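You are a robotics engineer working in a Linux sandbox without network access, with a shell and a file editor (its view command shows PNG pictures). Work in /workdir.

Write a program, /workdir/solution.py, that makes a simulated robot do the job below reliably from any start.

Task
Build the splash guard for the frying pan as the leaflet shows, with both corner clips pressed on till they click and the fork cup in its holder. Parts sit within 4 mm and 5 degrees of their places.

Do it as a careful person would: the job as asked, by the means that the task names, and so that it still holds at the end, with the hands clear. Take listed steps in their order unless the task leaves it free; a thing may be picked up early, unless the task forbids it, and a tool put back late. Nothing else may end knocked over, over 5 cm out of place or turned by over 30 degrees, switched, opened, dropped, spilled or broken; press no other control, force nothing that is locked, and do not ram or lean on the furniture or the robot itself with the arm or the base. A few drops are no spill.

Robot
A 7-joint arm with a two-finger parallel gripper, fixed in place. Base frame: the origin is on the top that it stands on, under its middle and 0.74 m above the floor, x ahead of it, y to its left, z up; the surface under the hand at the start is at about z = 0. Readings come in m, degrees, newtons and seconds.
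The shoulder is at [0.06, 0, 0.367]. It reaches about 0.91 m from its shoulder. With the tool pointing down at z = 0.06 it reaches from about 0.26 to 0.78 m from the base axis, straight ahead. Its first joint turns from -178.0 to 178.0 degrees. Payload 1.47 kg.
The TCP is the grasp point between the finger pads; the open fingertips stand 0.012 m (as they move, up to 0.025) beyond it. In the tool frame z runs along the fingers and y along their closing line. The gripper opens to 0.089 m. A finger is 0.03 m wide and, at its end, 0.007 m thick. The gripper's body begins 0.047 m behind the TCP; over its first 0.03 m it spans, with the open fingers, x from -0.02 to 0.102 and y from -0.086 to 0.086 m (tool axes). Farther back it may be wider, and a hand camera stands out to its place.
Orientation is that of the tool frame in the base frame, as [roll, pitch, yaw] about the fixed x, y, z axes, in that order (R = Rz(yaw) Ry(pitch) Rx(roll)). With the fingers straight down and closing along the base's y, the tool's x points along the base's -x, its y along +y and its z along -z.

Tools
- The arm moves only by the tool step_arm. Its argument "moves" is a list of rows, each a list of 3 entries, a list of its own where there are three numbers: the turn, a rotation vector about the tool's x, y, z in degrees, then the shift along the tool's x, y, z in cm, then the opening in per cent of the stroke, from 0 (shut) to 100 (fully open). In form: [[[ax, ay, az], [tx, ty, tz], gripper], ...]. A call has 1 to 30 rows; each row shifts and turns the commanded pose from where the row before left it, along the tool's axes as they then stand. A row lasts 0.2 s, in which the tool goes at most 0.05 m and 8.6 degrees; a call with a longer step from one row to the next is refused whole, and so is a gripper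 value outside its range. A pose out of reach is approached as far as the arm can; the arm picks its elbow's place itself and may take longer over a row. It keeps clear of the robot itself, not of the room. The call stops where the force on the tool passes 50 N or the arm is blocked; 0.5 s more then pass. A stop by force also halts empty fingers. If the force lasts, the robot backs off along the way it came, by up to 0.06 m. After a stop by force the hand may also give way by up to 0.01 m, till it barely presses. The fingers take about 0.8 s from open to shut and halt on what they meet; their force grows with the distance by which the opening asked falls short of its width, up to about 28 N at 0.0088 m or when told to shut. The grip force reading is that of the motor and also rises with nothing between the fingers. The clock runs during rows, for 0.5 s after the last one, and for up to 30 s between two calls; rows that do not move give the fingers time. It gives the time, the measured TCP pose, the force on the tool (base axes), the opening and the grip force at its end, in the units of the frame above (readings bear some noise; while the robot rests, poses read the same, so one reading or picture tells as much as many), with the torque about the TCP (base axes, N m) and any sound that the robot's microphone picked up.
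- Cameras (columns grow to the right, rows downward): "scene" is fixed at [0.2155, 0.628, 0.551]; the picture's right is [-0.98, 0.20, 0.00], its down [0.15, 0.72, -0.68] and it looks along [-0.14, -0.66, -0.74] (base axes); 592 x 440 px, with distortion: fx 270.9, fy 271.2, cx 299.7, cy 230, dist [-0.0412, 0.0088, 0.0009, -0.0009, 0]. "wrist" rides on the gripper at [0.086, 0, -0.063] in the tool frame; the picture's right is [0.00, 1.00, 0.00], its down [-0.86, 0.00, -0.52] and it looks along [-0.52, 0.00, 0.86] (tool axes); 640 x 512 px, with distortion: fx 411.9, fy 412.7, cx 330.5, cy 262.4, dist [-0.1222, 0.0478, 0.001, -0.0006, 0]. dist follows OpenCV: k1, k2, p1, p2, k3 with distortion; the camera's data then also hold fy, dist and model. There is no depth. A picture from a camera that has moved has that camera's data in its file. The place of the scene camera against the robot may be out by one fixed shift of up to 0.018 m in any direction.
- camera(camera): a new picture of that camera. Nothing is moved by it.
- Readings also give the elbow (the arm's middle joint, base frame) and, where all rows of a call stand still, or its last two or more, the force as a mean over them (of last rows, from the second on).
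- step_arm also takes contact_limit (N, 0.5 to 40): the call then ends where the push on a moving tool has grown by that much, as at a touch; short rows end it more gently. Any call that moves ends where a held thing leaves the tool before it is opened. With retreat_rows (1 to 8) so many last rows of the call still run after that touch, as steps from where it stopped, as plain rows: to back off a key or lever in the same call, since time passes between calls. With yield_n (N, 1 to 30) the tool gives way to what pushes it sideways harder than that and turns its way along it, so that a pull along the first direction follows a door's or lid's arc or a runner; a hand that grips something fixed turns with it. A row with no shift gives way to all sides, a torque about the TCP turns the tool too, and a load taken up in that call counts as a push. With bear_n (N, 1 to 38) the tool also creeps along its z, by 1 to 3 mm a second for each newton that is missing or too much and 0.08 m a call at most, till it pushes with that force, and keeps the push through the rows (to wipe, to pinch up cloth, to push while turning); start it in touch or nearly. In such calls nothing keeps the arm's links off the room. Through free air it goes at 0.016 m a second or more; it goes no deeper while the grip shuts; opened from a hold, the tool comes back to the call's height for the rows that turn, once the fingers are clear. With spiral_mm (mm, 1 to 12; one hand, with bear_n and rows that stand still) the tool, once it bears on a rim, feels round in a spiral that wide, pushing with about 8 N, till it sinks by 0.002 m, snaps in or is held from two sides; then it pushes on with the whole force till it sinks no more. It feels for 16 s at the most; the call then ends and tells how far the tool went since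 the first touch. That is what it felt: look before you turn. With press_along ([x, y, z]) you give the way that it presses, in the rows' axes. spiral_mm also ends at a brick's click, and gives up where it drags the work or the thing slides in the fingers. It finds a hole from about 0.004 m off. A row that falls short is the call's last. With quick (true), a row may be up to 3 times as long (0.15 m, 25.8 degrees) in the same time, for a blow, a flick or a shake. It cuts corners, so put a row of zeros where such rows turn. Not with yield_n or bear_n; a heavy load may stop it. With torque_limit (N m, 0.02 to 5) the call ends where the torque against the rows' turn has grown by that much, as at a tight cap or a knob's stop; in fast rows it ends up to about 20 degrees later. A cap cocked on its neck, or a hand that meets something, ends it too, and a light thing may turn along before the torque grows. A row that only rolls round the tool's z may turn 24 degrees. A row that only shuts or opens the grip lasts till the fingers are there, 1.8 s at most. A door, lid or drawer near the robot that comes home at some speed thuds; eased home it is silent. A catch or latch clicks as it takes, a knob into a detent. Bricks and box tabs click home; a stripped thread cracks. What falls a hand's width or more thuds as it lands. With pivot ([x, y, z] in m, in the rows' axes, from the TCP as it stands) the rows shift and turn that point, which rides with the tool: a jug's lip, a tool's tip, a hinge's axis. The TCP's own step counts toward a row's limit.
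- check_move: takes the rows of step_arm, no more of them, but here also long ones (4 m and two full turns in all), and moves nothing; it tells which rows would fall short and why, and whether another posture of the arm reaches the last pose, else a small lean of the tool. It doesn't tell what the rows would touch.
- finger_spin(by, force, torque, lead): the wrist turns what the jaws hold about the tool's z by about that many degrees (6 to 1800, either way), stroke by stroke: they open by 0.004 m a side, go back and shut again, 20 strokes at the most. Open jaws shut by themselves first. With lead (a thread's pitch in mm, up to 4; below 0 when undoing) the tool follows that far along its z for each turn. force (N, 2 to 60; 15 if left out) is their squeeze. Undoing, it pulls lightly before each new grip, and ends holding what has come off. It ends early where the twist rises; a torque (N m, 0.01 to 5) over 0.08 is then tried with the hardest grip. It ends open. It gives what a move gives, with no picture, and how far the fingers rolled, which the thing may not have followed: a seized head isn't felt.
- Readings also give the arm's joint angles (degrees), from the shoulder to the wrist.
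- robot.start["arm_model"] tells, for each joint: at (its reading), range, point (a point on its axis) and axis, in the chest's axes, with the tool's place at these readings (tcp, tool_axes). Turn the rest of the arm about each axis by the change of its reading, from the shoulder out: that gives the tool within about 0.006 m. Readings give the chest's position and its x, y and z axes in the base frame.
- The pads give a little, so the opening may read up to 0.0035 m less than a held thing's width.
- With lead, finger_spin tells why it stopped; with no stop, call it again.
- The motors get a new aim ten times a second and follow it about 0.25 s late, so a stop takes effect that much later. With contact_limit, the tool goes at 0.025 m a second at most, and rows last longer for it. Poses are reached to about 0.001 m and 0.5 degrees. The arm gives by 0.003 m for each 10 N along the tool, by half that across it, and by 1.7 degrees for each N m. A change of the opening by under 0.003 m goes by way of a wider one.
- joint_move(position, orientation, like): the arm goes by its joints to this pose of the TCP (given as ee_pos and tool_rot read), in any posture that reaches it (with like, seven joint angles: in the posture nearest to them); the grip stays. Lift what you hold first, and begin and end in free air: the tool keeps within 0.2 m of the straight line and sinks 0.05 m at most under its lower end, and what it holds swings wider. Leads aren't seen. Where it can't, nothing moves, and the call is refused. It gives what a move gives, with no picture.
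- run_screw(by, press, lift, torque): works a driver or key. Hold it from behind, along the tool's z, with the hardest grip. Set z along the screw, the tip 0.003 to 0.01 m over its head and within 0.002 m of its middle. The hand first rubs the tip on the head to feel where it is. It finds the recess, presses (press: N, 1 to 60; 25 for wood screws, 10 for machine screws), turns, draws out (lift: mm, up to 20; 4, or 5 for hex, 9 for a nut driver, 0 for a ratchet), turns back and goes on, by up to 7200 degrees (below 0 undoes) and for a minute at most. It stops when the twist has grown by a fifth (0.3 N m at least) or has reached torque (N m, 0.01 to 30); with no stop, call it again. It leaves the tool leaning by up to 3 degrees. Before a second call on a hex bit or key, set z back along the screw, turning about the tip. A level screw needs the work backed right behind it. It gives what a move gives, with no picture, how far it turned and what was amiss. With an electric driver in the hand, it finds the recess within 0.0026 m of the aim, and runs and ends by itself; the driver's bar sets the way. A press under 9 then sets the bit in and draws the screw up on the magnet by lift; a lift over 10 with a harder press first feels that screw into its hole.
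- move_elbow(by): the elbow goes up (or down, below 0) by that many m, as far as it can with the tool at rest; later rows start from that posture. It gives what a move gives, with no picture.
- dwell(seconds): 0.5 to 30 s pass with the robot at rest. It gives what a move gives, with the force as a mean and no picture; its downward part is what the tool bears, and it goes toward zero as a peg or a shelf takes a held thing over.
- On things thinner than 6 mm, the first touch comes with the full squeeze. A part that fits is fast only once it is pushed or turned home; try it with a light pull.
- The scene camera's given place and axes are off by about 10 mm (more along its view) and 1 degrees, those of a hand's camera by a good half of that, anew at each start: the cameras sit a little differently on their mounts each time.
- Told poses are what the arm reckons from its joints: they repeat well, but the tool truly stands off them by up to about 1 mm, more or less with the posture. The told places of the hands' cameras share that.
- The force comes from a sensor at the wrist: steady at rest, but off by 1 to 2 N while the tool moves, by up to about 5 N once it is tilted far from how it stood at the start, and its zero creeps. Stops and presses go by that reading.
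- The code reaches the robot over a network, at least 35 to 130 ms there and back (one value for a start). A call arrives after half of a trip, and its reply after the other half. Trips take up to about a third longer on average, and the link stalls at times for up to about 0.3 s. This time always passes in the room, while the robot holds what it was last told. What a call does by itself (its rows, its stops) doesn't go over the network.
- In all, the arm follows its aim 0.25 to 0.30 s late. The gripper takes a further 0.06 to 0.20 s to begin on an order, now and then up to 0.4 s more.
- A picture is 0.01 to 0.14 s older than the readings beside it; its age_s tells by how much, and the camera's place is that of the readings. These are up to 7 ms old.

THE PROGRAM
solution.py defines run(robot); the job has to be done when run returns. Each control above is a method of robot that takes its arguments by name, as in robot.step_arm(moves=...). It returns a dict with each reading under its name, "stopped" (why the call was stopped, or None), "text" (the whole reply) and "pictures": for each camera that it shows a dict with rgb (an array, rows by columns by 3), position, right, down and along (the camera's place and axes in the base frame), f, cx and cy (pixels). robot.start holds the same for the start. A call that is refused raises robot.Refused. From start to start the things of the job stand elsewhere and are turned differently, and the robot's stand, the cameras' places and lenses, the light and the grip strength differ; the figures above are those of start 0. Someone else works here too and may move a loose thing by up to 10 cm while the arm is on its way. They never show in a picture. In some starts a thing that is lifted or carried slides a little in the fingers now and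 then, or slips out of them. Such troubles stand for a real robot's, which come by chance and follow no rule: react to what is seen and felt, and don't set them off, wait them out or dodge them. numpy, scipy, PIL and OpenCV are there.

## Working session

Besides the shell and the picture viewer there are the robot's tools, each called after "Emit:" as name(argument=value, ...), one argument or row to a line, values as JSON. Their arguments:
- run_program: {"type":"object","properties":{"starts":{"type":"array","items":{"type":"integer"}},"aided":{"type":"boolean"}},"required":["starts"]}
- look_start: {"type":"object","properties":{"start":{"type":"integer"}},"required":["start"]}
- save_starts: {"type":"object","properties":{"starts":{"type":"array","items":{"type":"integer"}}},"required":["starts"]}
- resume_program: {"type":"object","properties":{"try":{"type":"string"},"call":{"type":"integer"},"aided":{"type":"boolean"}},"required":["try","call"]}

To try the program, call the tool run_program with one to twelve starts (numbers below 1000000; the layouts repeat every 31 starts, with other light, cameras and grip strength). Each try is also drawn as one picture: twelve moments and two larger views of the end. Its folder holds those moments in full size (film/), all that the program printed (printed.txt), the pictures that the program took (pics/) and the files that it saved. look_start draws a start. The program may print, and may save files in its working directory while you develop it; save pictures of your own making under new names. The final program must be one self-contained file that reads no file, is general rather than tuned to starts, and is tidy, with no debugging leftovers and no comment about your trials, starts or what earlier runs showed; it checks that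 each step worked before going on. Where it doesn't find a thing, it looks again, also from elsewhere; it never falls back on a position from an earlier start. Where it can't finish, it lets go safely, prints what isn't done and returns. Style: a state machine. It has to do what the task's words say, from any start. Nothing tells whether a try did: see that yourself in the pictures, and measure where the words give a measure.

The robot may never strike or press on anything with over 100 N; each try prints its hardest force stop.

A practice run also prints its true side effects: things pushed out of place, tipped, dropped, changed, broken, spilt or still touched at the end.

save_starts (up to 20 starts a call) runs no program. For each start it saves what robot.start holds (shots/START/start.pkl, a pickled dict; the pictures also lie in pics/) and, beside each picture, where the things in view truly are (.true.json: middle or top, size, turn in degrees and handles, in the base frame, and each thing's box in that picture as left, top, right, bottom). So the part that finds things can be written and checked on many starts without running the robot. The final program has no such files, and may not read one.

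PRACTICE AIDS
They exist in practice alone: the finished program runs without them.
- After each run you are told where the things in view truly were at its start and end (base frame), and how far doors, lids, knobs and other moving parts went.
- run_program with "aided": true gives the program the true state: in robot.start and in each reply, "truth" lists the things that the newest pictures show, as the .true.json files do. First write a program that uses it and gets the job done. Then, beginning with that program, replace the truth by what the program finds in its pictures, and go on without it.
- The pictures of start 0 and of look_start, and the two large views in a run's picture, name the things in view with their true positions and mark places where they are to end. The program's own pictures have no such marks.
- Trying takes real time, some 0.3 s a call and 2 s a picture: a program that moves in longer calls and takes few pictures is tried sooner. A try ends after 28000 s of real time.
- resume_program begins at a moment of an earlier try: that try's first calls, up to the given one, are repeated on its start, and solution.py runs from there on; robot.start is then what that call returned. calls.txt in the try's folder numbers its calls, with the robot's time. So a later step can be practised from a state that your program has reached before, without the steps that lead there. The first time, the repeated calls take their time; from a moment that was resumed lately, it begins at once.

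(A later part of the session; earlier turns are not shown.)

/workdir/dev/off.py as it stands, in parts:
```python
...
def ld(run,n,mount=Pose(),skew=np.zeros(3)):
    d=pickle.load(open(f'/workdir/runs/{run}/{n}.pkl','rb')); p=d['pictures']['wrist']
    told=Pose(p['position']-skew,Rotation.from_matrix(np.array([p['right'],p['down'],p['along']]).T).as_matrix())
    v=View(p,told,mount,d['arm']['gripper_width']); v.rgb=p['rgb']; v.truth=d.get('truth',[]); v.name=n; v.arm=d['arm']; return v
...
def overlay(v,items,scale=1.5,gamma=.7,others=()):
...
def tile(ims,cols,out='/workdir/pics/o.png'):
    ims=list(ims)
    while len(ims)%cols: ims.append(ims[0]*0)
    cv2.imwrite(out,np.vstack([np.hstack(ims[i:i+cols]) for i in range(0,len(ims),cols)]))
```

```bash
cd /workdir && cat dev/kin0.py dev/base.py dev/e5.py; cat tab.txt
```

```text
class Chain:
    def __init__(self, start):
        model = start["arm_model"]
        chest = Pose(start["chest position"], np.array(start["chest axes"]).T)
        self.zero = np.array(model["at"])
        self.low, self.high = np.array(model["range"]).T
        self.points = chest(model["point"])
        self.axes = np.array(model["axis"]) @ chest.R.T
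        self.axes /= length(self.axes)[:, None]
        self.tool = chest * Pose(model["tcp"], np.array(model["tool_axes"]).T)
        self.shoulder = self.points[0]
    def forward(self, joints):
        moved, points, axes = Pose(), [], []
        for point, axis, change in zip(self.points, self.axes, joints - self.zero):
            points.append(moved(point)); axes.append(moved.R @ axis)
            R = turn(*(axis * change))
            moved = moved * Pose(point - R @ point, R)
        return moved * self.tool, np.array(points), np.array(axes)
    def solve(self, goal, seed):
        joints, free = np.array(seed, float), [0, 1, 3, 4, 5, 6]
        for _ in range(30):
            tool, points, axes = self.forward(joints)
            error = np.r_[goal.p - tool.p, 0.3 * cv2.Rodrigues(goal.R @ tool.R.T)[0].ravel()]
            if length(error) < 3e-4:
                joints[[0,4, 6]] = wrap(joints[[0,4, 6]])
                return joints
            J = np.hstack([np.cross(axes, tool.p - points), 0.3 * axes])[free].T
            step = np.degrees(np.linalg.solve(J.T @ J + 1e-4 * np.eye(6), J.T @ error))
            joints[free] += step / max(1.0, np.abs(step).max() / 20)
        return None
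    def posture(self, goal):
        wrist=goal([0,0,-0.247]); az=bearing(wrist-self.shoulder)
        for sw in (0,25,-25,50,-50):
            q=self.solve(goal,[az-sw,15,sw,110,0,55,wrap(180+az-bearing(goal.R[:,1])+90)])
            if q is not None and (q>self.low+3).all() and (q<self.high-3).all() and q[3]>28: return q
import numpy as np, cv2, pickle, time
from scipy.spatial.transform import Rotation as Rot
def rpy(a): return Rot.from_euler('xyz',a,degrees=True).as_matrix()
def to_rpy(R): return Rot.from_matrix(R).as_euler('xyz',degrees=True)
def Rz(a): return rpy([0,0,a])
def Ry(a): return rpy([0,a,0])
def Rx(a): return rpy([a,0,0])
DOWN=np.diag([-1.,1,-1])
CAMP=np.array([0.086,0,-0.063])
CAMZ=np.array([-0.5165,0,0.8563])
class Arm:
    def __init__(s,robot):
        s.r=robot; s.last=robot.start; s.g=100; s.n=0
    @property
    def p(s): return np.array(s.last['ee_pos'])
    @property
    def R(s): return rpy(s.last['tool_rot'])
    def rows(s,p,R,g=None,v=0.045,w=8,p0=None,R0=None):
        p0=s.p if p0 is None else p0; R0=s.R if R0 is None else R0
        g=s.g if g is None else g
        rv=Rot.from_matrix(R0.T@R).as_rotvec()
        n=int(max(1,np.ceil(np.linalg.norm(p-p0)/v),np.ceil(np.degrees(np.linalg.norm(rv))/w)))
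        out=[];Rc=R0
        for i in range(n):
            out.append([list(np.degrees(rv/n)),list(Rc.T@(p-p0)/n*100),g])
            Rc=Rc@Rot.from_rotvec(rv/n).as_matrix()
        return out
    def go(s,p,R=None,g=None,v=0.045,w=8,**k):
        R=s.R if R is None else R
        if g is not None: s.g=g
        rows=s.rows(np.array(p,float),R,v=v,w=w)
        while rows:
            s.last=s.r.step_arm(moves=rows[:30],**k); rows=rows[30:]
            if s.last['stopped']: print('STOP',s.last['text']);break
        return s.last
    def jm(s,p,R,like=None):
        k={} if like is None else {'like':list(like)}
        s.last=s.r.joint_move(position=list(map(float,p)),orientation=list(map(float,to_rpy(R))),**k)
        if s.last['stopped']: print('STOP',s.last['text'])
        return s.last
    def snap(s,name,cam='wrist'):
        r=s.r.camera(camera=cam)
        d=dict(r); d['arm']={k:v for k,v in s.last.items() if k!='pictures'}
        pickle.dump(d,open(f'{name}.pkl','wb'))
        return r
def view_pose(target,dist,yaw,pitch=0):
    R=Rz(yaw)@DOWN@Ry(pitch)
    c=np.array(target)-R@CAMZ*dist
    return c-R@CAMP,R
class Arm2(Arm):
    def __init__(s,robot):
        super().__init__(robot); s.cp=s.p; s.cR=s.R
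    def go(s,p=None,R=None,g=None,v=0.03,w=6,settle=1,**k):
        R=s.cR if R is None else R; p=s.cp if p is None else np.array(p,float)
        if g is not None: s.g=g
        rows=s.rows(p,R,v=v,w=w,p0=s.cp,R0=s.cR)+[[[0,0,0],[0,0,0],s.g]]*settle
        s.cp,s.cR=p,R
        while rows:
            s.last=s.r.step_arm(moves=rows[:30],**k); rows=rows[30:]
            if s.last['stopped']: s.cp,s.cR=s.p,s.R;break
        return s.last
    def jm(s,p,R,like=None):
        r=super().jm(p,R,like); s.cp,s.cR=np.array(p,float),R; return r
    def say(s,tag):
        r=s.last
        extra={k:v for k,v in r.items() if k not in('text','clock','ee_pos','tool_rot','ft_force','moment','gripper_width','grasp_force','joint angles','elbow','chest position','chest axes','truth','pictures',"joints allow a turn about the tool's z of") and v}
        print(tag,r['clock'],r['ee_pos'],r['tool_rot'],'F',r['ft_force'],'M',r['moment'],'w',r['gripper_width'],r['grasp_force'],extra)
def save(robot,a,name,cam='wrist'):
    r=robot.camera(camera=cam); d=dict(r); d['arm']={k:v for k,v in a.last.items() if k not in('pictures','truth')}
    pic=dict(d['pictures'][cam]); d['pictures']={cam:pic}
    pickle.dump(d,open(f'{name}.pkl','wb')); return r
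def run(robot):
    a=Arm2(robot); ch=Chain(robot.start); T={}
    def see(name,cam='wrist'):
        r=save(robot,a,name,cam); T.clear()
        for t in r['truth']: T.setdefault(t['name'],[]).append(t)
    def jm(p,R):
        q=ch.posture(Pose(p,R))
        if q is None: print('no ik',p); return False
        try: a.jm(p,R,like=q)
        except robot.Refused as e: print('refused',e); return False
        if np.abs(np.array(a.last['joint angles'])-q).max()>8: print('posture',np.round(q),a.last['joint angles'])
        return True
    def look(name,t,d,h,pitch):
        R=pointing_down(h,pitch); p=np.array(t)-R@CAMZ*d-R@CAMP
        if jm(p,R): a.last=robot.dwell(seconds=.5); see(name)
    def ev(tag):
        r=a.last
        print(tag,r['clock'],'z%.4f'%r['ee_pos'][2],'w',r['gripper_width'],'Fz',r['ft_force'][2],r.get('heard',''),(r['stopped'] or '')[:70])
    a.go([*a.p[:2],.36])
    look('s0',[.33,.26,0],.48,180,10)
    f=T['splash guard foot'][0]; c=np.array(f['centre'])
    look('s1',c,.42,100,0); look('s2',[.32,.62,0],.48,130,10); look('s3',[.28,.6,0],.48,200,0)
    look('s4',c,.42,270,0); look('s5',c,.42,0,10); look('s6',[.34,-.07,.08],.40,270,0); look('s7',[.34,-.07,.08],.40,180,0)
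    see('s8','scene')
    def foot():
        look('foot',[.33,.26,0],.48,180,10); f=T['splash guard foot'][0]
        return level(*f['centre'][:2],0,f['yaw']-90)*Pose([-.0925,-.0277,0])
    def best(p,hs):
        az=bearing(np.array(p)-ch.shoulder); return sorted(hs,key=lambda h:abs(wrap(h-az-180)))[0]
    for i in range(3):
        look('rack%d'%i,[.34,-.07,.08],.40,180,0)
        t=T['wide guard panel'][0] if i==0 else min(T['guard wing'],key=lambda t:t['centre'][1])
        p=np.array(t['centre']); h=best(p,[t['yaw'],t['yaw']+180])
        jm([*p[:2],.345],pointing_down(h)); a.go([*p[:2],.2],g=35); see('pre%d'%i); a.go([*p[:2],.138],contact_limit=5)
        a.go(g=0); ev('grip%d'%i); a.go([*p[:2],.345]); ev('up'); see('up%d'%i)
        if i==0: F=level(*f['centre'][:2],0,f['yaw']-90)*Pose([-.0925,-.0277,0])
        q=F([0,0,0] if i==0 else [.0965,.135*(1 if i==1 else -1),0])
        h2=best(q,[F.yaw+90,F.yaw-90]) if i==0 else F.yaw+180+h-t['yaw']
        if not jm([*q[:2],.345],pointing_down(h2)): return
        ev('carried'); a.go(q+[0,0,.212]); ev('over'); see('over%d'%i)
        if a.last['gripper_width']<.001: see('lost','scene'); return
        a.go(q+[0,0,.14],contact_limit=5); ev('seat'); a.go(g=30); a.go(q+[0,0,.345]); see('done%d'%i)
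    for i in range(3):
        name='corner clip' if i<2 else 'fork cup'
        look('items%d'%i,[.36,.5,0],.55,180,10)
        c=[t for t in T.get(name,[]) if t['centre'][2]<.1 and t['tilt']<20 and length(np.array(t['centre'][:2])-[.06,0])<.70]
        if not c: print('none',name); continue
        t=c[0]; p=np.array(t['centre']); h=best(p,t['yaw']+np.arange(4)*90) if i<2 else best(p,np.arange(12)*30)
        if not jm([*p[:2],.3],pointing_down(h)): continue
        a.go(p+[0,0,.11],g=60 if i<2 else 85); see('ipre%d'%i)
        t2=min(T[name],key=lambda t:length(np.array(t['centre'])-p))
        if length(np.array(t2['centre'])-p)>.003: print('MOVED',t,t2)
        a.go(p+[0,0,.027],contact_limit=5); a.go(g=0); ev('grip '+name)
        if a.last['gripper_width']<.02: a.go([*p[:2],.3],g=100); continue
        a.go([*p[:2],.3]); ev('up'); see('iup%d'%i)
        q=F([0,.135*(1-2*i),0] if i<2 else [.1354,.1791,0])
        if not jm([*q[:2],.3],pointing_down(best(q,F.yaw+np.arange(4)*90) if i<2 else F.yaw-90)): return
        ev('carried'); a.go(q+[0,0,.215 if i<2 else .115]); ev('over'); see('iover%d'%i)
        if a.last['gripper_width']<.001: see('lost','scene'); return
        a.go(q+[0,0,.186 if i<2 else .066],contact_limit=10); ev('seat'); a.go(g=60 if i<2 else 70); a.go(q+[0,0,.3]); see('idone%d'%i)
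-- 0 ee [0.4433, 0.1321, 0.3399] [-180.0, -0.1, 179.9] cam [0.2155 0.628  0.551 ] (440, 592, 3) (512, 640, 3) 411.9
    splash guard foot [0.35, 0.228, 0.033] [0.361, 0.212, 0.066] 90.0 0
    wide guard panel [0.383, -0.115, 0.083] [0.29, 0.003, 0.15] 2.0 2
    guard wing [0.38, -0.06, 0.083] [0.188, 0.003, 0.15] -178.0 2
    guard wing [0.378, -0.005, 0.083] [0.188, 0.003, 0.15] -178.0 2
    fork cup [0.514, 0.417, 0.043] [0.048, 0.048, 0.085] -136.0 0
    corner clip [0.425, 0.476, 0.02] [0.03, 0.03, 0.024] 83.0 0
    corner clip [0.219, 0.468, 0.012] [0.03, 0.03, 0.024] -19.0 0
    slotted panel board [0.381, -0.063, 0.019] [0.17, 0.31, 0.038] 92.0 0
-- 1 ee [0.3139, 0.3347, 0.313] [180.0, 0.0, 179.9] cam [0.0734 0.4932 0.7129] (440, 592, 3) (512, 640, 3) 411.9
    splash guard foot [0.357, 0.285, 0.033] [0.361, 0.212, 0.066] 84.0 0
    wide guard panel [0.367, -0.083, 0.083] [0.29, 0.003, 0.15] 0.0 2
    guard wing [0.367, -0.028, 0.083] [0.188, 0.003, 0.15] 180.0 2
    guard wing [0.367, 0.027, 0.083] [0.188, 0.003, 0.15] 180.0 2
    fork cup [0.293, 0.537, 0.051] [0.048, 0.048, 0.085] -56.0 0
    corner clip [0.521, 0.616, 0.012] [0.03, 0.03, 0.024] 144.0 0
    corner clip [0.415, 0.597, 0.02] [0.03, 0.03, 0.024] 97.0 0
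    teal clip board [0.36, 0.565, 0.004] [0.13, 0.2, 0.008] 90.0 0
    splash guard leaflet [0.0, 0.539, 0.133] [0.42, 0.193, 0.265] 103.0 0
-- 2 ee [0.4003, 0.344, 0.2473] [180.0, 0.0, -180.0] cam [0.2202 0.4891 0.5441] (440, 592, 3) (512, 640, 3) 411.9
    splash guard foot [0.312, 0.227, 0.033] [0.361, 0.212, 0.066] 80.0 0
    wide guard panel [0.299, -0.129, 0.083] [0.29, 0.003, 0.15] -3.0 2
    guard wing [0.301, -0.074, 0.083] [0.188, 0.003, 0.15] 177.0 2
    guard wing [0.304, -0.019, 0.083] [0.188, 0.003, 0.15] 177.0 2
    fork cup [0.192, 0.587, 0.043] [0.048, 0.048, 0.085] -41.0 0
    corner clip [0.34, 0.632, 0.012] [0.03, 0.03, 0.024] -160.0 0
    corner clip [0.43, 0.669, 0.012] [0.03, 0.03, 0.024] 155.0 0
    teal clip board [0.337, 0.516, 0.004] [0.13, 0.2, 0.008] 91.0 0
-- 3 ee [0.4564, 0.0754, 0.2892] [180.0, 0.0, 179.9] cam [0.3904 0.4885 0.7058] (440, 592, 3) (512, 640, 3) 411.9
    splash guard foot [0.264, 0.189, 0.033] [0.361, 0.212, 0.066] 92.0 0
    wide guard panel [0.274, -0.183, 0.083] [0.29, 0.003, 0.15] 3.0 2
    guard wing [0.271, -0.128, 0.083] [0.188, 0.003, 0.15] -177.0 2
    guard wing [0.269, -0.073, 0.083] [0.188, 0.003, 0.15] -177.0 2
    fork cup [0.427, 0.48, 0.043] [0.048, 0.048, 0.085] 38.0 0
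    corner clip [0.105, 0.367, 0.012] [0.03, 0.03, 0.024] -148.0 0
    corner clip [0.412, 0.373, 0.012] [0.03, 0.03, 0.024] 107.0 0
    slotted panel board [0.271, -0.131, 0.019] [0.17, 0.31, 0.038] 93.0 0
-- 4 ee [0.4115, 0.2117, 0.3229] [-180.0, -0.1, 179.8] cam [0.0681 0.6341 0.5526] (440, 592, 3) (512, 640, 3) 411.9
    splash guard foot [0.367, 0.282, 0.033] [0.361, 0.212, 0.066] 92.0 0
    wide guard panel [0.344, -0.08, 0.083] [0.29, 0.003, 0.15] -5.0 2
    guard wing [0.349, -0.026, 0.083] [0.188, 0.003, 0.15] 175.0 2
    guard wing [0.354, 0.029, 0.083] [0.188, 0.003, 0.15] 175.0 2
    fork cup [0.286, 0.578, 0.051] [0.048, 0.048, 0.085] -12.0 0
    corner clip [0.36, 0.726, 0.012] [0.03, 0.03, 0.024] -10.0 0
    corner clip [0.516, 0.413, 0.012] [0.03, 0.03, 0.024] 77.0 0
    slotted panel board [0.348, -0.028, 0.019] [0.17, 0.31, 0.038] 85.0 0
-- 5 ee [0.441, 0.3016, 0.3142] [179.9, 0.0, 180.0] cam [0.0643 0.4968 0.7057] (440, 592, 3) (512, 640, 3) 411.9
    splash guard foot [0.296, 0.322, 0.033] [0.361, 0.212, 0.066] 91.0 0
    wide guard panel [0.323, -0.032, 0.083] [0.29, 0.003, 0.15] 3.0 2
    guard wing [0.32, 0.023, 0.083] [0.188, 0.003, 0.15] -177.0 2
    guard wing [0.316, 0.078, 0.083] [0.188, 0.003, 0.15] -177.0 2
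    fork cup [0.385, 0.608, 0.051] [0.048, 0.048, 0.085] -130.0 0
    corner clip [0.163, 0.638, 0.012] [0.03, 0.03, 0.024] 111.0 0
    corner clip [0.471, 0.462, 0.012] [0.03, 0.03, 0.024] -121.0 0
    slotted panel board [0.32, 0.02, 0.019] [0.17, 0.31, 0.038] 93.0 0
    teal clip board [0.324, 0.603, 0.004] [0.13, 0.2, 0.008] 91.0 0
-- 6 ee [0.5217, 0.1149, 0.2512] [-180.0, 0.0, 180.0] cam [0.2232 0.6356 0.5458] (440, 592, 3) (512, 640, 3) 411.9
    splash guard foot [0.248, 0.272, 0.033] [0.361, 0.212, 0.066] -85.0 0
    wide guard panel [0.304, -0.091, 0.083] [0.29, 0.003, 0.15] -2.0 2
    guard wing [0.306, -0.036, 0.083] [0.188, 0.003, 0.15] 178.0 2
    guard wing [0.308, 0.019, 0.083] [0.188, 0.003, 0.15] 178.0 2
    fork cup [0.137, 0.676, 0.043] [0.048, 0.048, 0.085] -89.0 0
    corner clip [0.324, 0.766, 0.012] [0.03, 0.03, 0.024] 18.0 0
    corner clip [0.45, 0.374, 0.012] [0.03, 0.03, 0.024] -25.0 0
    slotted panel board [0.306, -0.039, 0.019] [0.17, 0.31, 0.038] 88.0 0
-- 7 ee [0.2093, 0.4497, 0.3164] [-180.0, 0.0, -180.0] cam [0.3956 0.4964 0.5427] (440, 592, 3) (512, 640, 3) 411.9
    splash guard foot [0.296, 0.332, 0.033] [0.361, 0.212, 0.066] 89.0 0
    wide guard panel [0.345, -0.045, 0.083] [0.29, 0.003, 0.15] 8.0 2
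    guard wing [0.337, 0.009, 0.083] [0.188, 0.003, 0.15] -172.0 2
    guard wing [0.33, 0.064, 0.083] [0.188, 0.003, 0.15] -172.0 2
    fork cup [0.347, 0.734, 0.043] [0.048, 0.048, 0.085] -38.0 0
    corner clip [0.455, 0.352, 0.012] [0.03, 0.03, 0.024] -86.0 0
    corner clip [0.446, 0.548, 0.012] [0.03, 0.03, 0.024] 139.0 0
    teal clip board [0.294, 0.604, 0.004] [0.13, 0.2, 0.008] 88.0 0
    splash guard leaflet [-0.066, 0.543, 0.133] [0.42, 0.193, 0.265] 99.0 0
-- 8 ee [0.1093, 0.4132, 0.2521] [179.9, 0.0, -180.0] cam [0.2167 0.6336 0.5468] (440, 592, 3) (512, 640, 3) 411.9
    splash guard foot [0.347, 0.269, 0.033] [0.361, 0.212, 0.066] 85.0 0
    wide guard panel [0.369, -0.081, 0.083] [0.29, 0.003, 0.15] -1.0 2
    guard wing [0.369, -0.026, 0.083] [0.188, 0.003, 0.15] 179.0 2
    guard wing [0.37, 0.029, 0.083] [0.188, 0.003, 0.15] 179.0 2
    fork cup [0.301, 0.567, 0.051] [0.048, 0.048, 0.085] 4.0 0
< truncated lines 248-255 >
....083] [0.188, 0.003, 0.15] -174.0 2
    guard wing [0.309, 0.034, 0.083] [0.188, 0.003, 0.15] -174.0 2
    fork cup [0.334, 0.535, 0.051] [0.048, 0.048, 0.085] 10.0 0
    corner clip [0.48, 0.505, 0.012] [0.03, 0.03, 0.024] -34.0 0
    corner clip [0.169, 0.497, 0.012] [0.03, 0.03, 0.024] 36.0 0
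    slotted panel board [0.315, -0.023, 0.019] [0.17, 0.31, 0.038] 96.0 0
-- 10 ee [0.4282, 0.0813, 0.351] [-179.8, 0.0, 179.9] cam [0.0588 0.634  0.7078] (440, 592, 3) (512, 640, 3) 411.9
    splash guard foot [0.3, 0.328, 0.033] [0.361, 0.212, 0.066] 90.0 0
    wide guard panel [0.309, -0.047, 0.083] [0.29, 0.003, 0.15] -7.0 2
    guard wing [0.315, 0.008, 0.083] [0.188, 0.003, 0.15] 173.0 2
    guard wing [0.321, 0.063, 0.083] [0.188, 0.003, 0.15] 173.0 2
    fork cup [0.19, 0.74, 0.043] [0.048, 0.048, 0.085] 137.0 0
    corner clip [0.463, 0.425, 0.012] [0.03, 0.03, 0.024] 47.0 0
    corner clip [0.478, 0.5, 0.012] [0.03, 0.03, 0.024] -92.0 0
    slotted panel board [0.315, 0.006, 0.019] [0.17, 0.31, 0.038] 83.0 0
-- 11 ee [0.116, 0.4703, 0.284] [-180.0, 0.0, -180.0] cam [0.225  0.4875 0.5451] (440, 592, 3) (512, 640, 3) 411.9
    splash guard foot [0.355, 0.229, 0.033] [0.361, 0.212, 0.066] -1.0 0
    wide guard panel [0.355, -0.105, 0.083] [0.29, 0.003, 0.15] -12.0 2
    guard wing [0.366, -0.051, 0.083] [0.188, 0.003, 0.15] 168.0 2
    guard wing [0.377, 0.003, 0.083] [0.188, 0.003, 0.15] 168.0 2
    fork cup [0.436, 0.628, 0.043] [0.048, 0.048, 0.085] 127.0 0
    corner clip [0.394, 0.451, 0.02] [0.03, 0.03, 0.024] 73.0 0
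    corner clip [0.518, 0.44, 0.012] [0.03, 0.03, 0.024] -104.0 0
    splash guard leaflet [0.017, 0.484, 0.133] [0.42, 0.193, 0.265] 88.0 0
    teal clip board [0.346, 0.492, 0.004] [0.13, 0.2, 0.008] 80.0 0
-- 12 ee [0.4424, 0.2988, 0.3062] [-180.0, 0.0, 179.9] cam [0.0641 0.4942 0.706 ] (440, 592, 3) (512, 640, 3) 411.9
    splash guard foot [0.308, 0.264, 0.033] [0.361, 0.212, 0.066] 89.0 0
    wide guard panel [0.325, -0.084, 0.083] [0.29, 0.003, 0.15] 1.0 2
    guard wing [0.324, -0.029, 0.083] [0.188, 0.003, 0.15] -179.0 2
    guard wing [0.323, 0.026, 0.083] [0.188, 0.003, 0.15] -179.0 2
    fork cup [0.233, 0.766, 0.043] [0.048, 0.048, 0.085] -85.0 0
    corner clip [0.464, 0.282, 0.012] [0.03, 0.03, 0.024] -175.0 0
    corner clip [0.477, 0.469, 0.012] [0.03, 0.03, 0.024] -173.0 0
    teal clip board [0.319, 0.547, 0.004] [0.13, 0.2, 0.008] 96.0 0
-- 13 ee [0.4596, -0.0552, 0.282] [179.9, 0.0, 180.0] cam [0.055  0.6363 0.7057] (440, 592, 3) (512, 640, 3) 411.9
    splash guard foot [0.325, 0.233, 0.033] [0.361, 0.212, 0.066] -99.0 0
    wide guard panel [0.351, -0.133, 0.083] [0.29, 0.003, 0.15] -6.0 2
    guard wing [0.357, -0.079, 0.083] [0.188, 0.003, 0.15] 174.0 2
    guard wing [0.362, -0.024, 0.083] [0.188, 0.003, 0.15] 174.0 2
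    fork cup [0.235, 0.691, 0.043] [0.048, 0.048, 0.085] -40.0 0
    corner clip [0.492, 0.368, 0.012] [0.03, 0.03, 0.024] 164.0 0
    corner clip [0.515, 0.259, 0.012] [0.03, 0.03, 0.024] -160.0 0
    slotted panel board [0.357, -0.081, 0.019] [0.17, 0.31, 0.038] 84.0 0
-- 14 ee [0.1628, 0.4126, 0.2489] [179.9, 0.0, 179.9] cam [0.3892 0.4896 0.5459] (440, 592, 3) (512, 640, 3) 411.9
    splash guard foot [0.31, 0.227, 0.033] [0.361, 0.212, 0.066] -104.0 0
    wide guard panel [0.329, -0.139, 0.083] [0.29, 0.003, 0.15] 2.0 2
    guard wing [0.327, -0.084, 0.083] [0.188, 0.003, 0.15] -178.0 2
    guard wing [0.325, -0.029, 0.083] [0.188, 0.003, 0.15] -178.0 2
    fork cup [0.161, 0.548, 0.024] [0.048, 0.048, 0.085] -90.0 90
    corner clip [0.375, 0.476, 0.02] [0.03, 0.03, 0.024] 83.0 0
    corner clip [0.471, 0.564, 0.012] [0.03, 0.03, 0.024] -28.0 0
    splash guard leaflet [-0.037, 0.473, 0.133] [0.42, 0.193, 0.265] 73.0 0
    teal clip board [0.32, 0.508, 0.004] [0.13, 0.2, 0.008] 90.0 0
-- 15 ee [0.401, 0.1279, 0.3427] [180.0, -0.1, 179.9] cam [0.2108 0.6338 0.708 ] (440, 592, 3) (512, 640, 3) 411.9
    splash guard foot [0.317, 0.232, 0.033] [0.361, 0.212, 0.066] 90.0 0
    wide guard panel [0.315, -0.129, 0.083] [0.29, 0.003, 0.15] -2.0 2
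    guard wing [0.316, -0.074, 0.083] [0.188, 0.003, 0.15] 178.0 2
    guard wing [0.318, -0.018, 0.083] [0.188, 0.003, 0.15] 178.0 2
    fork cup [0.247, 0.508, 0.051] [0.048, 0.048, 0.085] 36.0 0
    corner clip [0.3, 0.687, 0.012] [0.03, 0.03, 0.024] -158.0 0
    corner clip [0.474, 0.523, 0.012] [0.03, 0.03, 0.024] -101.0 0
    slotted panel board [0.316, -0.076, 0.019] [0.17, 0.31, 0.038] 88.0 0
-- 16 ee [0.2567, 0.4261, 0.2664] [-180.0, 0.0, -180.0] cam [0.0656 0.6308 0.5533] (440, 592, 3) (512, 640, 3) 411.9
    splash guard foot [0.36, 0.176, 0.033] [0.361, 0.212, 0.066] 96.0 0
    wide guard panel [0.348, -0.187, 0.083] [0.29, 0.003, 0.15] -4.0 2
    guard wing [0.352, -0.132, 0.083] [0.188, 0.003, 0.15] 176.0 2
    guard wing [0.356, -0.077, 0.083] [0.188, 0.003, 0.15] 176.0 2
    fork cup [0.309, 0.438, 0.051] [0.048, 0.048, 0.085] 160.0 0
    corner clip [0.428, 0.422, 0.02] [0.03, 0.03, 0.024] 86.0 0
    corner clip [0.415, 0.571, 0.012] [0.03, 0.03, 0.024] 112.0 0
    teal clip board [0.372, 0.451, 0.004] [0.13, 0.2, 0.008] 93.0 0
    splash guard leaflet [-0.021, 0.437, 0.133] [0.42, 0.193, 0.265] 102.0 0
-- 17 ee [0.3826, 0.0828, 0.3571] [-180.0, -0.1, -180.0] cam [0.232  0.6293 0.5525] (440, 592, 3) (512, 640, 3) 411.9
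    splash guard foot [0.33, 0.281, 0.033] [0.361, 0.212, 0.066] -88.0 0
    wide guard panel [0.396, -0.092, 0.083] [0.29, 0.003, 0.15] 2.0 2
    guard wing [0.395, -0.037, 0.083] [0.188, 0.003, 0.15] -178.0 2
    guard wing [0.393, 0.019, 0.083] [0.188, 0.003, 0.15] -178.0 2
    fork cup [0.507, 0.44, 0.043] [0.048, 0.048, 0.085] 70.0 0
    corner clip [0.508, 0.312, 0.012] [0.03, 0.03, 0.024] 39.0 0
    corner clip [0.491, 0.679, 0.012] [0.03, 0.03, 0.024] 135.0 0
    slotted panel board [0.395, -0.039, 0.019] [0.17, 0.31, 0.038] 92.0 0
-- 18 ee [0.1198, 0.4871, 0.3421] [-179.9, -0.1, -180.0] cam [0.2267 0.6322 0.7083] (440, 592, 3) (512, 640, 3) 411.9
    splash guard foot [0.392, 0.17, 0.033] [0.361, 0.212, 0.066] 93.0 0
    wide guard panel [0.361, -0.191, 0.083] [0.29, 0.003, 0.15] -3.0 2
    guard wing [0.364, -0.136, 0.083] [0.188, 0.003, 0.15] 177.0 2
    guard wing [0.367, -0.081, 0.083] [0.188, 0.003, 0.15] 177.0 2
    fork cup [0.29, 0.602, 0.043] [0.048, 0.048, 0.085] 130.0 0
    corner clip [0.501, 0.535, 0.012] [0.03, 0.03, 0.024] 99.0 0
    corner clip [0.373, 0.614, 0.012] [0.03, 0.03, 0.024] 125.0 0
    splash guard leaflet [0.009, 0.439, 0.133] [0.42, 0.193, 0.265] 108.0 0
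    teal clip board [0.366, 0.454, 0.004] [0.13, 0.2, 0.008] 91.0 0
-- 19 ee [0.1189, 0.4171, 0.303] [180.0, 0.0, 180.0] cam [0.4001 0.4888 0.7042] (440, 592, 3) (512, 640, 3) 411.9
    splash guard foot [0.3, 0.228, 0.033] [0.361, 0.212, 0.066] 90.0 0
    wide guard panel [0.317, -0.136, 0.083] [0.29, 0.003, 0.15] 9.0 2
    guard wing [0.309, -0.081, 0.083] [0.188, 0.003, 0.15] -171.0 2
    guard wing [0.3, -0.027, 0.083] [0.188, 0.003, 0.15] -171.0 2
    fork cup [0.292, 0.484, 0.051] [0.048, 0.048, 0.085] 31.0 0
    corner clip [0.469, 0.197, 0.012] [0.03, 0.03, 0.024] -6.0 0
    corner clip [0.357, 0.678, 0.012] [0.03, 0.03, 0.024] 83.0 0
    splash guard leaflet [-0.041, 0.475, 0.133] [0.42, 0.193, 0.265] 88.0 0
    teal clip board [0.32, 0.508, 0.004] [0.13, 0.2, 0.008] 90.0 0
-- 20 ee [0.0446, 0.4442, 0.2662] [180.0, 0.0, 180.0] cam [0.2139 0.6343 0.5468] (440, 592, 3) (512, 640, 3) 411.9
    splash guard foot [0.35, 0.278, 0.033] [0.361, 0.212, 0.066] 90.0 0
    wide guard panel [0.363, -0.075, 0.083] [0.29, 0.003, 0.15] -1.0 2
    guard wing [0.364, -0.02, 0.083] [0.188, 0.003, 0.15] 179.0 2
    guard wing [0.366, 0.035, 0.083] [0.188, 0.003, 0.15] 179.0 2
    fork cup [0.245, 0.56, 0.046] [0.048, 0.048, 0.085] 19.0 11
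    corner clip [0.499, 0.194, 0.012] [0.03, 0.03, 0.024] 5.0 0
    corner clip [0.269, 0.724, 0.012] [0.03, 0.03, 0.024] -71.0 0
    splash guard leaflet [0.002, 0.515, 0.133] [0.42, 0.193, 0.265] 79.0 0
    teal clip board [0.375, 0.555, 0.004] [0.13, 0.2, 0.008] 97.0 0
-- 21 ee [0.2389, 0.3835, 0.3528] [-180.0, 0.0, 180.0] cam [0.3931 0.4955 0.7033] (440, 592, 3) (512, 640, 3) 411.9
    splash guard foot [0.352, 0.298, 0.033] [0.361, 0.212, 0.066] -17.0 0
    wide guard panel [0.323, -0.013, 0.083] [0.29, 0.003, 0.15] 0.0 2
    guard wing [0.323, 0.042, 0.083] [0.188, 0.003, 0.15] -180.0 2
    guard wing [0.323, 0.097, 0.083] [0.188, 0.003, 0.15] -180.0 2
    fork cup [0.453, 0.592, 0.043] [0.048, 0.048, 0.085] -133.0 0
    corner clip [0.328, 0.502, 0.012] [0.03, 0.03, 0.024] 90.0 0
    corner clip [0.44, 0.711, 0.012] [0.03, 0.03, 0.024] 176.0 0
    teal clip board [0.298, 0.61, 0.004] [0.13, 0.2, 0.008] 95.0 0
    splash guard leaflet [-0.032, 0.575, 0.133] [0.42, 0.193, 0.265] 95.0 0
-- 22 ee [0.4592, -0.0585, 0.3428] [180.0, 0.0, 180.0] cam [0.2194 0.6309 0.7084] (440, 592, 3) (512, 640, 3) 411.9
    splash guard foot [0.298, 0.235, 0.033] [0.361, 0.212, 0.066] 91.0 0
    wide guard panel [0.319, -0.134, 0.083] [0.29, 0.003, 0.15] -7.0 2
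    guard wing [0.325, -0.079, 0.083] [0.188, 0.003, 0.15] 173.0 2
    guard wing [0.332, -0.025, 0.083] [0.188, 0.003, 0.15] 173.0 2
    fork cup [0.458, 0.218, 0.043] [0.048, 0.048, 0.085] 46.0 0
    corner clip [0.375, 0.629, 0.012] [0.03, 0.03, 0.024] 3.0 0
    corner clip [0.464, 0.482, 0.012] [0.03, 0.03, 0.024] 20.0 0
    slotted panel board [0.325, -0.082, 0.019] [0.17, 0.31, 0.038] 83.0 0
-- 23 ee [0.5344, 0.0007, 0.2531] [-180.0, 0.1, 179.9] cam [0.234  0.6366 0.7086] (440, 592, 3) (512, 640, 3) 411.9
    splash guard foot [0.306, 0.279, 0.033] [0.361, 0.212, 0.066] 90.0 0
    wide guard panel [0.326, -0.063, 0.083] [0.29, 0.003, 0.15] -3.0 2
    guard wing [0.329, -0.008, 0.083] [0.188, 0.003, 0.15] 177.0 2
    guard wing [0.332, 0.047, 0.083] [0.188, 0.003, 0.15] 177.0 2
    fork cup [0.408, 0.646, 0.046] [0.048, 0.048, 0.085] 156.0 12
    corner clip [0.467, 0.564, 0.012] [0.03, 0.03, 0.024] -110.0 0
    corner clip [0.452, 0.217, 0.012] [0.03, 0.03, 0.024] 4.0 0
    slotted panel board [0.329, -0.01, 0.019] [0.17, 0.31, 0.038] 87.0 0
-- 24 ee [0.3359, 0.1574, 0.3237] [180.0, 0.0, -180.0] cam [0.2332 0.6326 0.5505] (440, 592, 3) (512, 640, 3) 411.9
    splash guard foot [0.347, 0.184, 0.033] [0.361, 0.212, 0.066] 89.0 0
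    wide guard panel [0.374, -0.187, 0.083] [0.29, 0.003, 0.15] 6.0 2
    guard wing [0.368, -0.132, 0.083] [0.188, 0.003, 0.15] -174.0 2
    guard wing [0.362, -0.077, 0.083] [0.188, 0.003, 0.15] -174.0 2
    fork cup [0.414, 0.62, 0.043] [0.048, 0.048, 0.085] 26.0 0
    corner clip [0.503, 0.21, 0.012] [0.03, 0.03, 0.024] 48.0 0
    corner clip [0.519, 0.383, 0.012] [0.03, 0.03, 0.024] 65.0 0
    slotted panel board [0.368, -0.135, 0.019] [0.17, 0.31, 0.038] 96.0 0
    teal clip board [0.37, 0.458, 0.004] [0.13, 0.2, 0.008] 90.0 0
-- 25 ee [0.4346, 0.2533, 0.2481] [-179.9, 0.0, -180.0] cam [0.2274 0.4883 0.5453] (440, 592, 3) (512, 640, 3) 411.9
    splash guard foot [0.277, 0.23, 0.033] [0.361, 0.212, 0.066] -78.0 0
    wide guard panel [0.305, -0.128, 0.083] [0.29, 0.003, 0.15] 1.0 2
    guard wing [0.303, -0.073, 0.083] [0.188, 0.003, 0.15] -179.0 2
    guard wing [0.302, -0.018, 0.083] [0.188, 0.003, 0.15] -179.0 2
    fork cup [0.193, 0.51, 0.043] [0.048, 0.048, 0.085] 178.0 0
    corner clip [0.471, 0.172, 0.012] [0.03, 0.03, 0.024] 12.0 0
    corner clip [0.408, 0.547, 0.02] [0.03, 0.03, 0.024] 86.0 0
    teal clip board [0.347, 0.526, 0.004] [0.13, 0.2, 0.008] 79.0 0
    slotted panel board [0.304, -0.076, 0.019] [0.17, 0.31, 0.038] 91.0 0
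-- 26 ee [0.3348, 0.1332, 0.3209] [-179.9, -0.1, -180.0] cam [0.3977 0.6331 0.547 ] (440, 592, 3) (512, 640, 3) 411.9
    splash guard foot [0.386, 0.216, 0.033] [0.361, 0.212, 0.066] 3.0 0
    wide guard panel [0.378, -0.085, 0.083] [0.29, 0.003, 0.15] -9.0 2
    guard wing [0.386, -0.03, 0.083] [0.188, 0.003, 0.15] 171.0 2
    guard wing [0.395, 0.024, 0.083] [0.188, 0.003, 0.15] 171.0 2
    fork cup [0.516, 0.427, 0.043] [0.048, 0.048, 0.085] 169.0 0
    corner clip [0.362, 0.392, 0.012] [0.03, 0.03, 0.024] 156.0 0
    corner clip [0.385, 0.674, 0.012] [0.03, 0.03, 0.024] 171.0 0
    slotted panel board [0.386, -0.033, 0.019] [0.17, 0.31, 0.038] 81.0 0
-- 27 ee [0.456, 0.0792, 0.2855] [-180.0, 0.0, 180.0] cam [0.2183 0.4883 0.7045] (440, 592, 3) (512, 640, 3) 411.9
    splash guard foot [0.364, 0.169, 0.033] [0.361, 0.212, 0.066] 85.0 0
    wide guard panel [0.378, -0.181, 0.083] [0.29, 0.003, 0.15] 3.0 2
    guard wing [0.375, -0.126, 0.083] [0.188, 0.003, 0.15] -177.0 2
    guard wing [0.373, -0.071, 0.083] [0.188, 0.003, 0.15] -177.0 2
    fork cup [0.22, 0.5, 0.024] [0.048, 0.048, 0.085] 87.0 90
    corner clip [0.529, 0.231, 0.012] [0.03, 0.03, 0.024] 37.0 0
    corner clip [0.423, 0.563, 0.012] [0.03, 0.03, 0.024] 43.0 0
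    slotted panel board [0.375, -0.129, 0.019] [0.17, 0.31, 0.038] 93.0 0
-- 28 ee [0.5006, 0.108, 0.2617] [-179.9, 0.0, -179.9] cam [0.2202 0.6344 0.7062] (440, 592, 3) (512, 640, 3) 411.9
    splash guard foot [0.346, 0.263, 0.033] [0.361, 0.212, 0.066] 89.0 0
    wide guard panel [0.355, -0.083, 0.083] [0.29, 0.003, 0.15] -4.0 2
    guard wing [0.359, -0.028, 0.083] [0.188, 0.003, 0.15] 176.0 2
    guard wing [0.362, 0.027, 0.083] [0.188, 0.003, 0.15] 176.0 2
    fork cup [0.2, 0.502, 0.043] [0.048, 0.048, 0.085] 135.0 0
    corner clip [0.349, 0.708, 0.012] [0.03, 0.03, 0.024] 97.0 0
    corner clip [0.512, 0.459, 0.012] [0.03, 0.03, 0.024] -11.0 0
    slotted panel board [0.358, -0.03, 0.019] [0.17, 0.31, 0.038] 86.0 0
-- 29 ee [0.4608, 0.0421, 0.2625] [180.0, 0.1, 179.9] cam [0.2338 0.639  0.7074] (440, 592, 3) (512, 640, 3) 411.9
    splash guard foot [0.301, 0.232, 0.033] [0.361, 0.212, 0.066] 90.0 0
    wide guard panel [0.327, -0.125, 0.083] [0.29, 0.003, 0.15] -3.0 2
    guard wing [0.331, -0.07, 0.083] [0.188, 0.003, 0.15] 177.0 2
    guard wing [0.334, -0.015, 0.083] [0.188, 0.003, 0.15] 177.0 2
    fork cup [0.466, 0.447, 0.043] [0.048, 0.048, 0.085] -132.0 0
    corner clip [0.346, 0.714, 0.012] [0.03, 0.03, 0.024] -148.0 0
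    corner clip [0.272, 0.669, 0.012] [0.03, 0.03, 0.024] -51.0 0
    slotted panel board [0.33, -0.072, 0.019] [0.17, 0.31, 0.038] 87.0 0
-- 30 ee [0.2227, 0.4436, 0.2684] [180.0, 0.0, 180.0] cam [0.4011 0.4848 0.706 ] (440, 592, 3) (512, 640, 3) 411.9
    splash guard foot [0.35, 0.278, 0.033] [0.361, 0.212, 0.066] 90.0 0
    wide guard panel [0.351, -0.088, 0.083] [0.29, 0.003, 0.15] -9.0 2
    guard wing [0.36, -0.034, 0.083] [0.188, 0.003, 0.15] 171.0 2
    guard wing [0.369, 0.021, 0.083] [0.188, 0.003, 0.15] 171.0 2
    fork cup [0.515, 0.532, 0.043] [0.048, 0.048, 0.085] 176.0 0
    corner clip [0.405, 0.521, 0.02] [0.03, 0.03, 0.024] 75.0 0
    corner clip [0.511, 0.353, 0.012] [0.03, 0.03, 0.024] 101.0 0
    splash guard leaflet [-0.008, 0.525, 0.133] [0.42, 0.193, 0.265] 93.0 0
    teal clip board [0.355, 0.561, 0.004] [0.13, 0.2, 0.008] 82.0 0
```

View /workdir/start0/pics/000_scene.png

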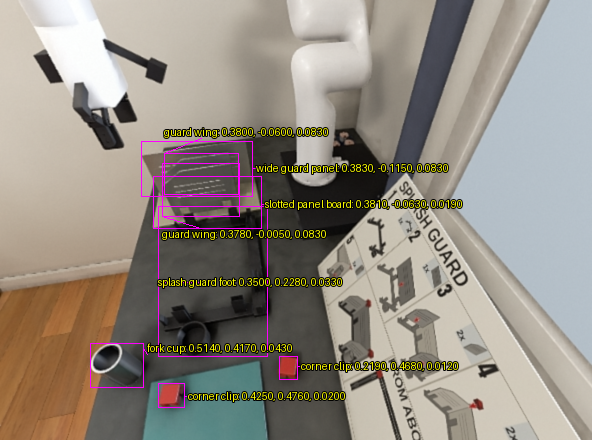

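```bash
cd /workdir && ls runs/008_start0 runs/008_start4 && cat dev/mont.py && python3 - <<'E'
exec(open('/workdir/dev/off.py').read())
V=[ld('008_start4',n) for n in 's0 s1 s2 s4 s6 s7'.split()]
tile([overlay(v,[],scale=1) for v in V],3)
E
```

```text
runs/008_start0:
calls.txt
done0.pkl
done1.pkl
film
film.png
lost.pkl
over0.pkl
over1.pkl
over2.pkl
pics
pre0.pkl
pre1.pkl
pre2.pkl
printed.txt
rack0.pkl
rack1.pkl
rack2.pkl
s0.pkl
s1.pkl
s2.pkl
s4.pkl
s5.pkl
s6.pkl
s7.pkl
s8.pkl
solution.py
up0.pkl
up1.pkl
up2.pkl

runs/008_start4:
calls.txt
film
film.png
lost.pkl
over0.pkl
pics
pre0.pkl
printed.txt
rack0.pkl
s0.pkl
s1.pkl
s2.pkl
s4.pkl
s5.pkl
s6.pkl
s7.pkl
s8.pkl
solution.py
up0.pkl
import pickle,cv2,numpy as np,sys
def load(run,n):
    d=pickle.load(open(f'/workdir/runs/{run}/{n}.pkl','rb')); return d
def mont(run,names,out,cols=2,scale=1.5,gamma=1.0,crop=None):
    ims=[]
    for n in names:
        im=list(load(run,n)['pictures'].values())[0]['rgb'][:,:,::-1]
        im=(255*(im/255.)**gamma).astype(np.uint8)
        if crop: im=im[crop[1]:crop[3],crop[0]:crop[2]]
        im=cv2.resize(im,None,fx=scale,fy=scale,interpolation=cv2.INTER_CUBIC)
        cv2.putText(im,n,(5,25),0,0.9,(0,255,255),2); ims.append(im)
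    while len(ims)%cols: ims.append(ims[0]*0)
    cv2.imwrite(out,np.vstack([np.hstack(ims[i:i+cols]) for i in range(0,len(ims),cols)]))
```

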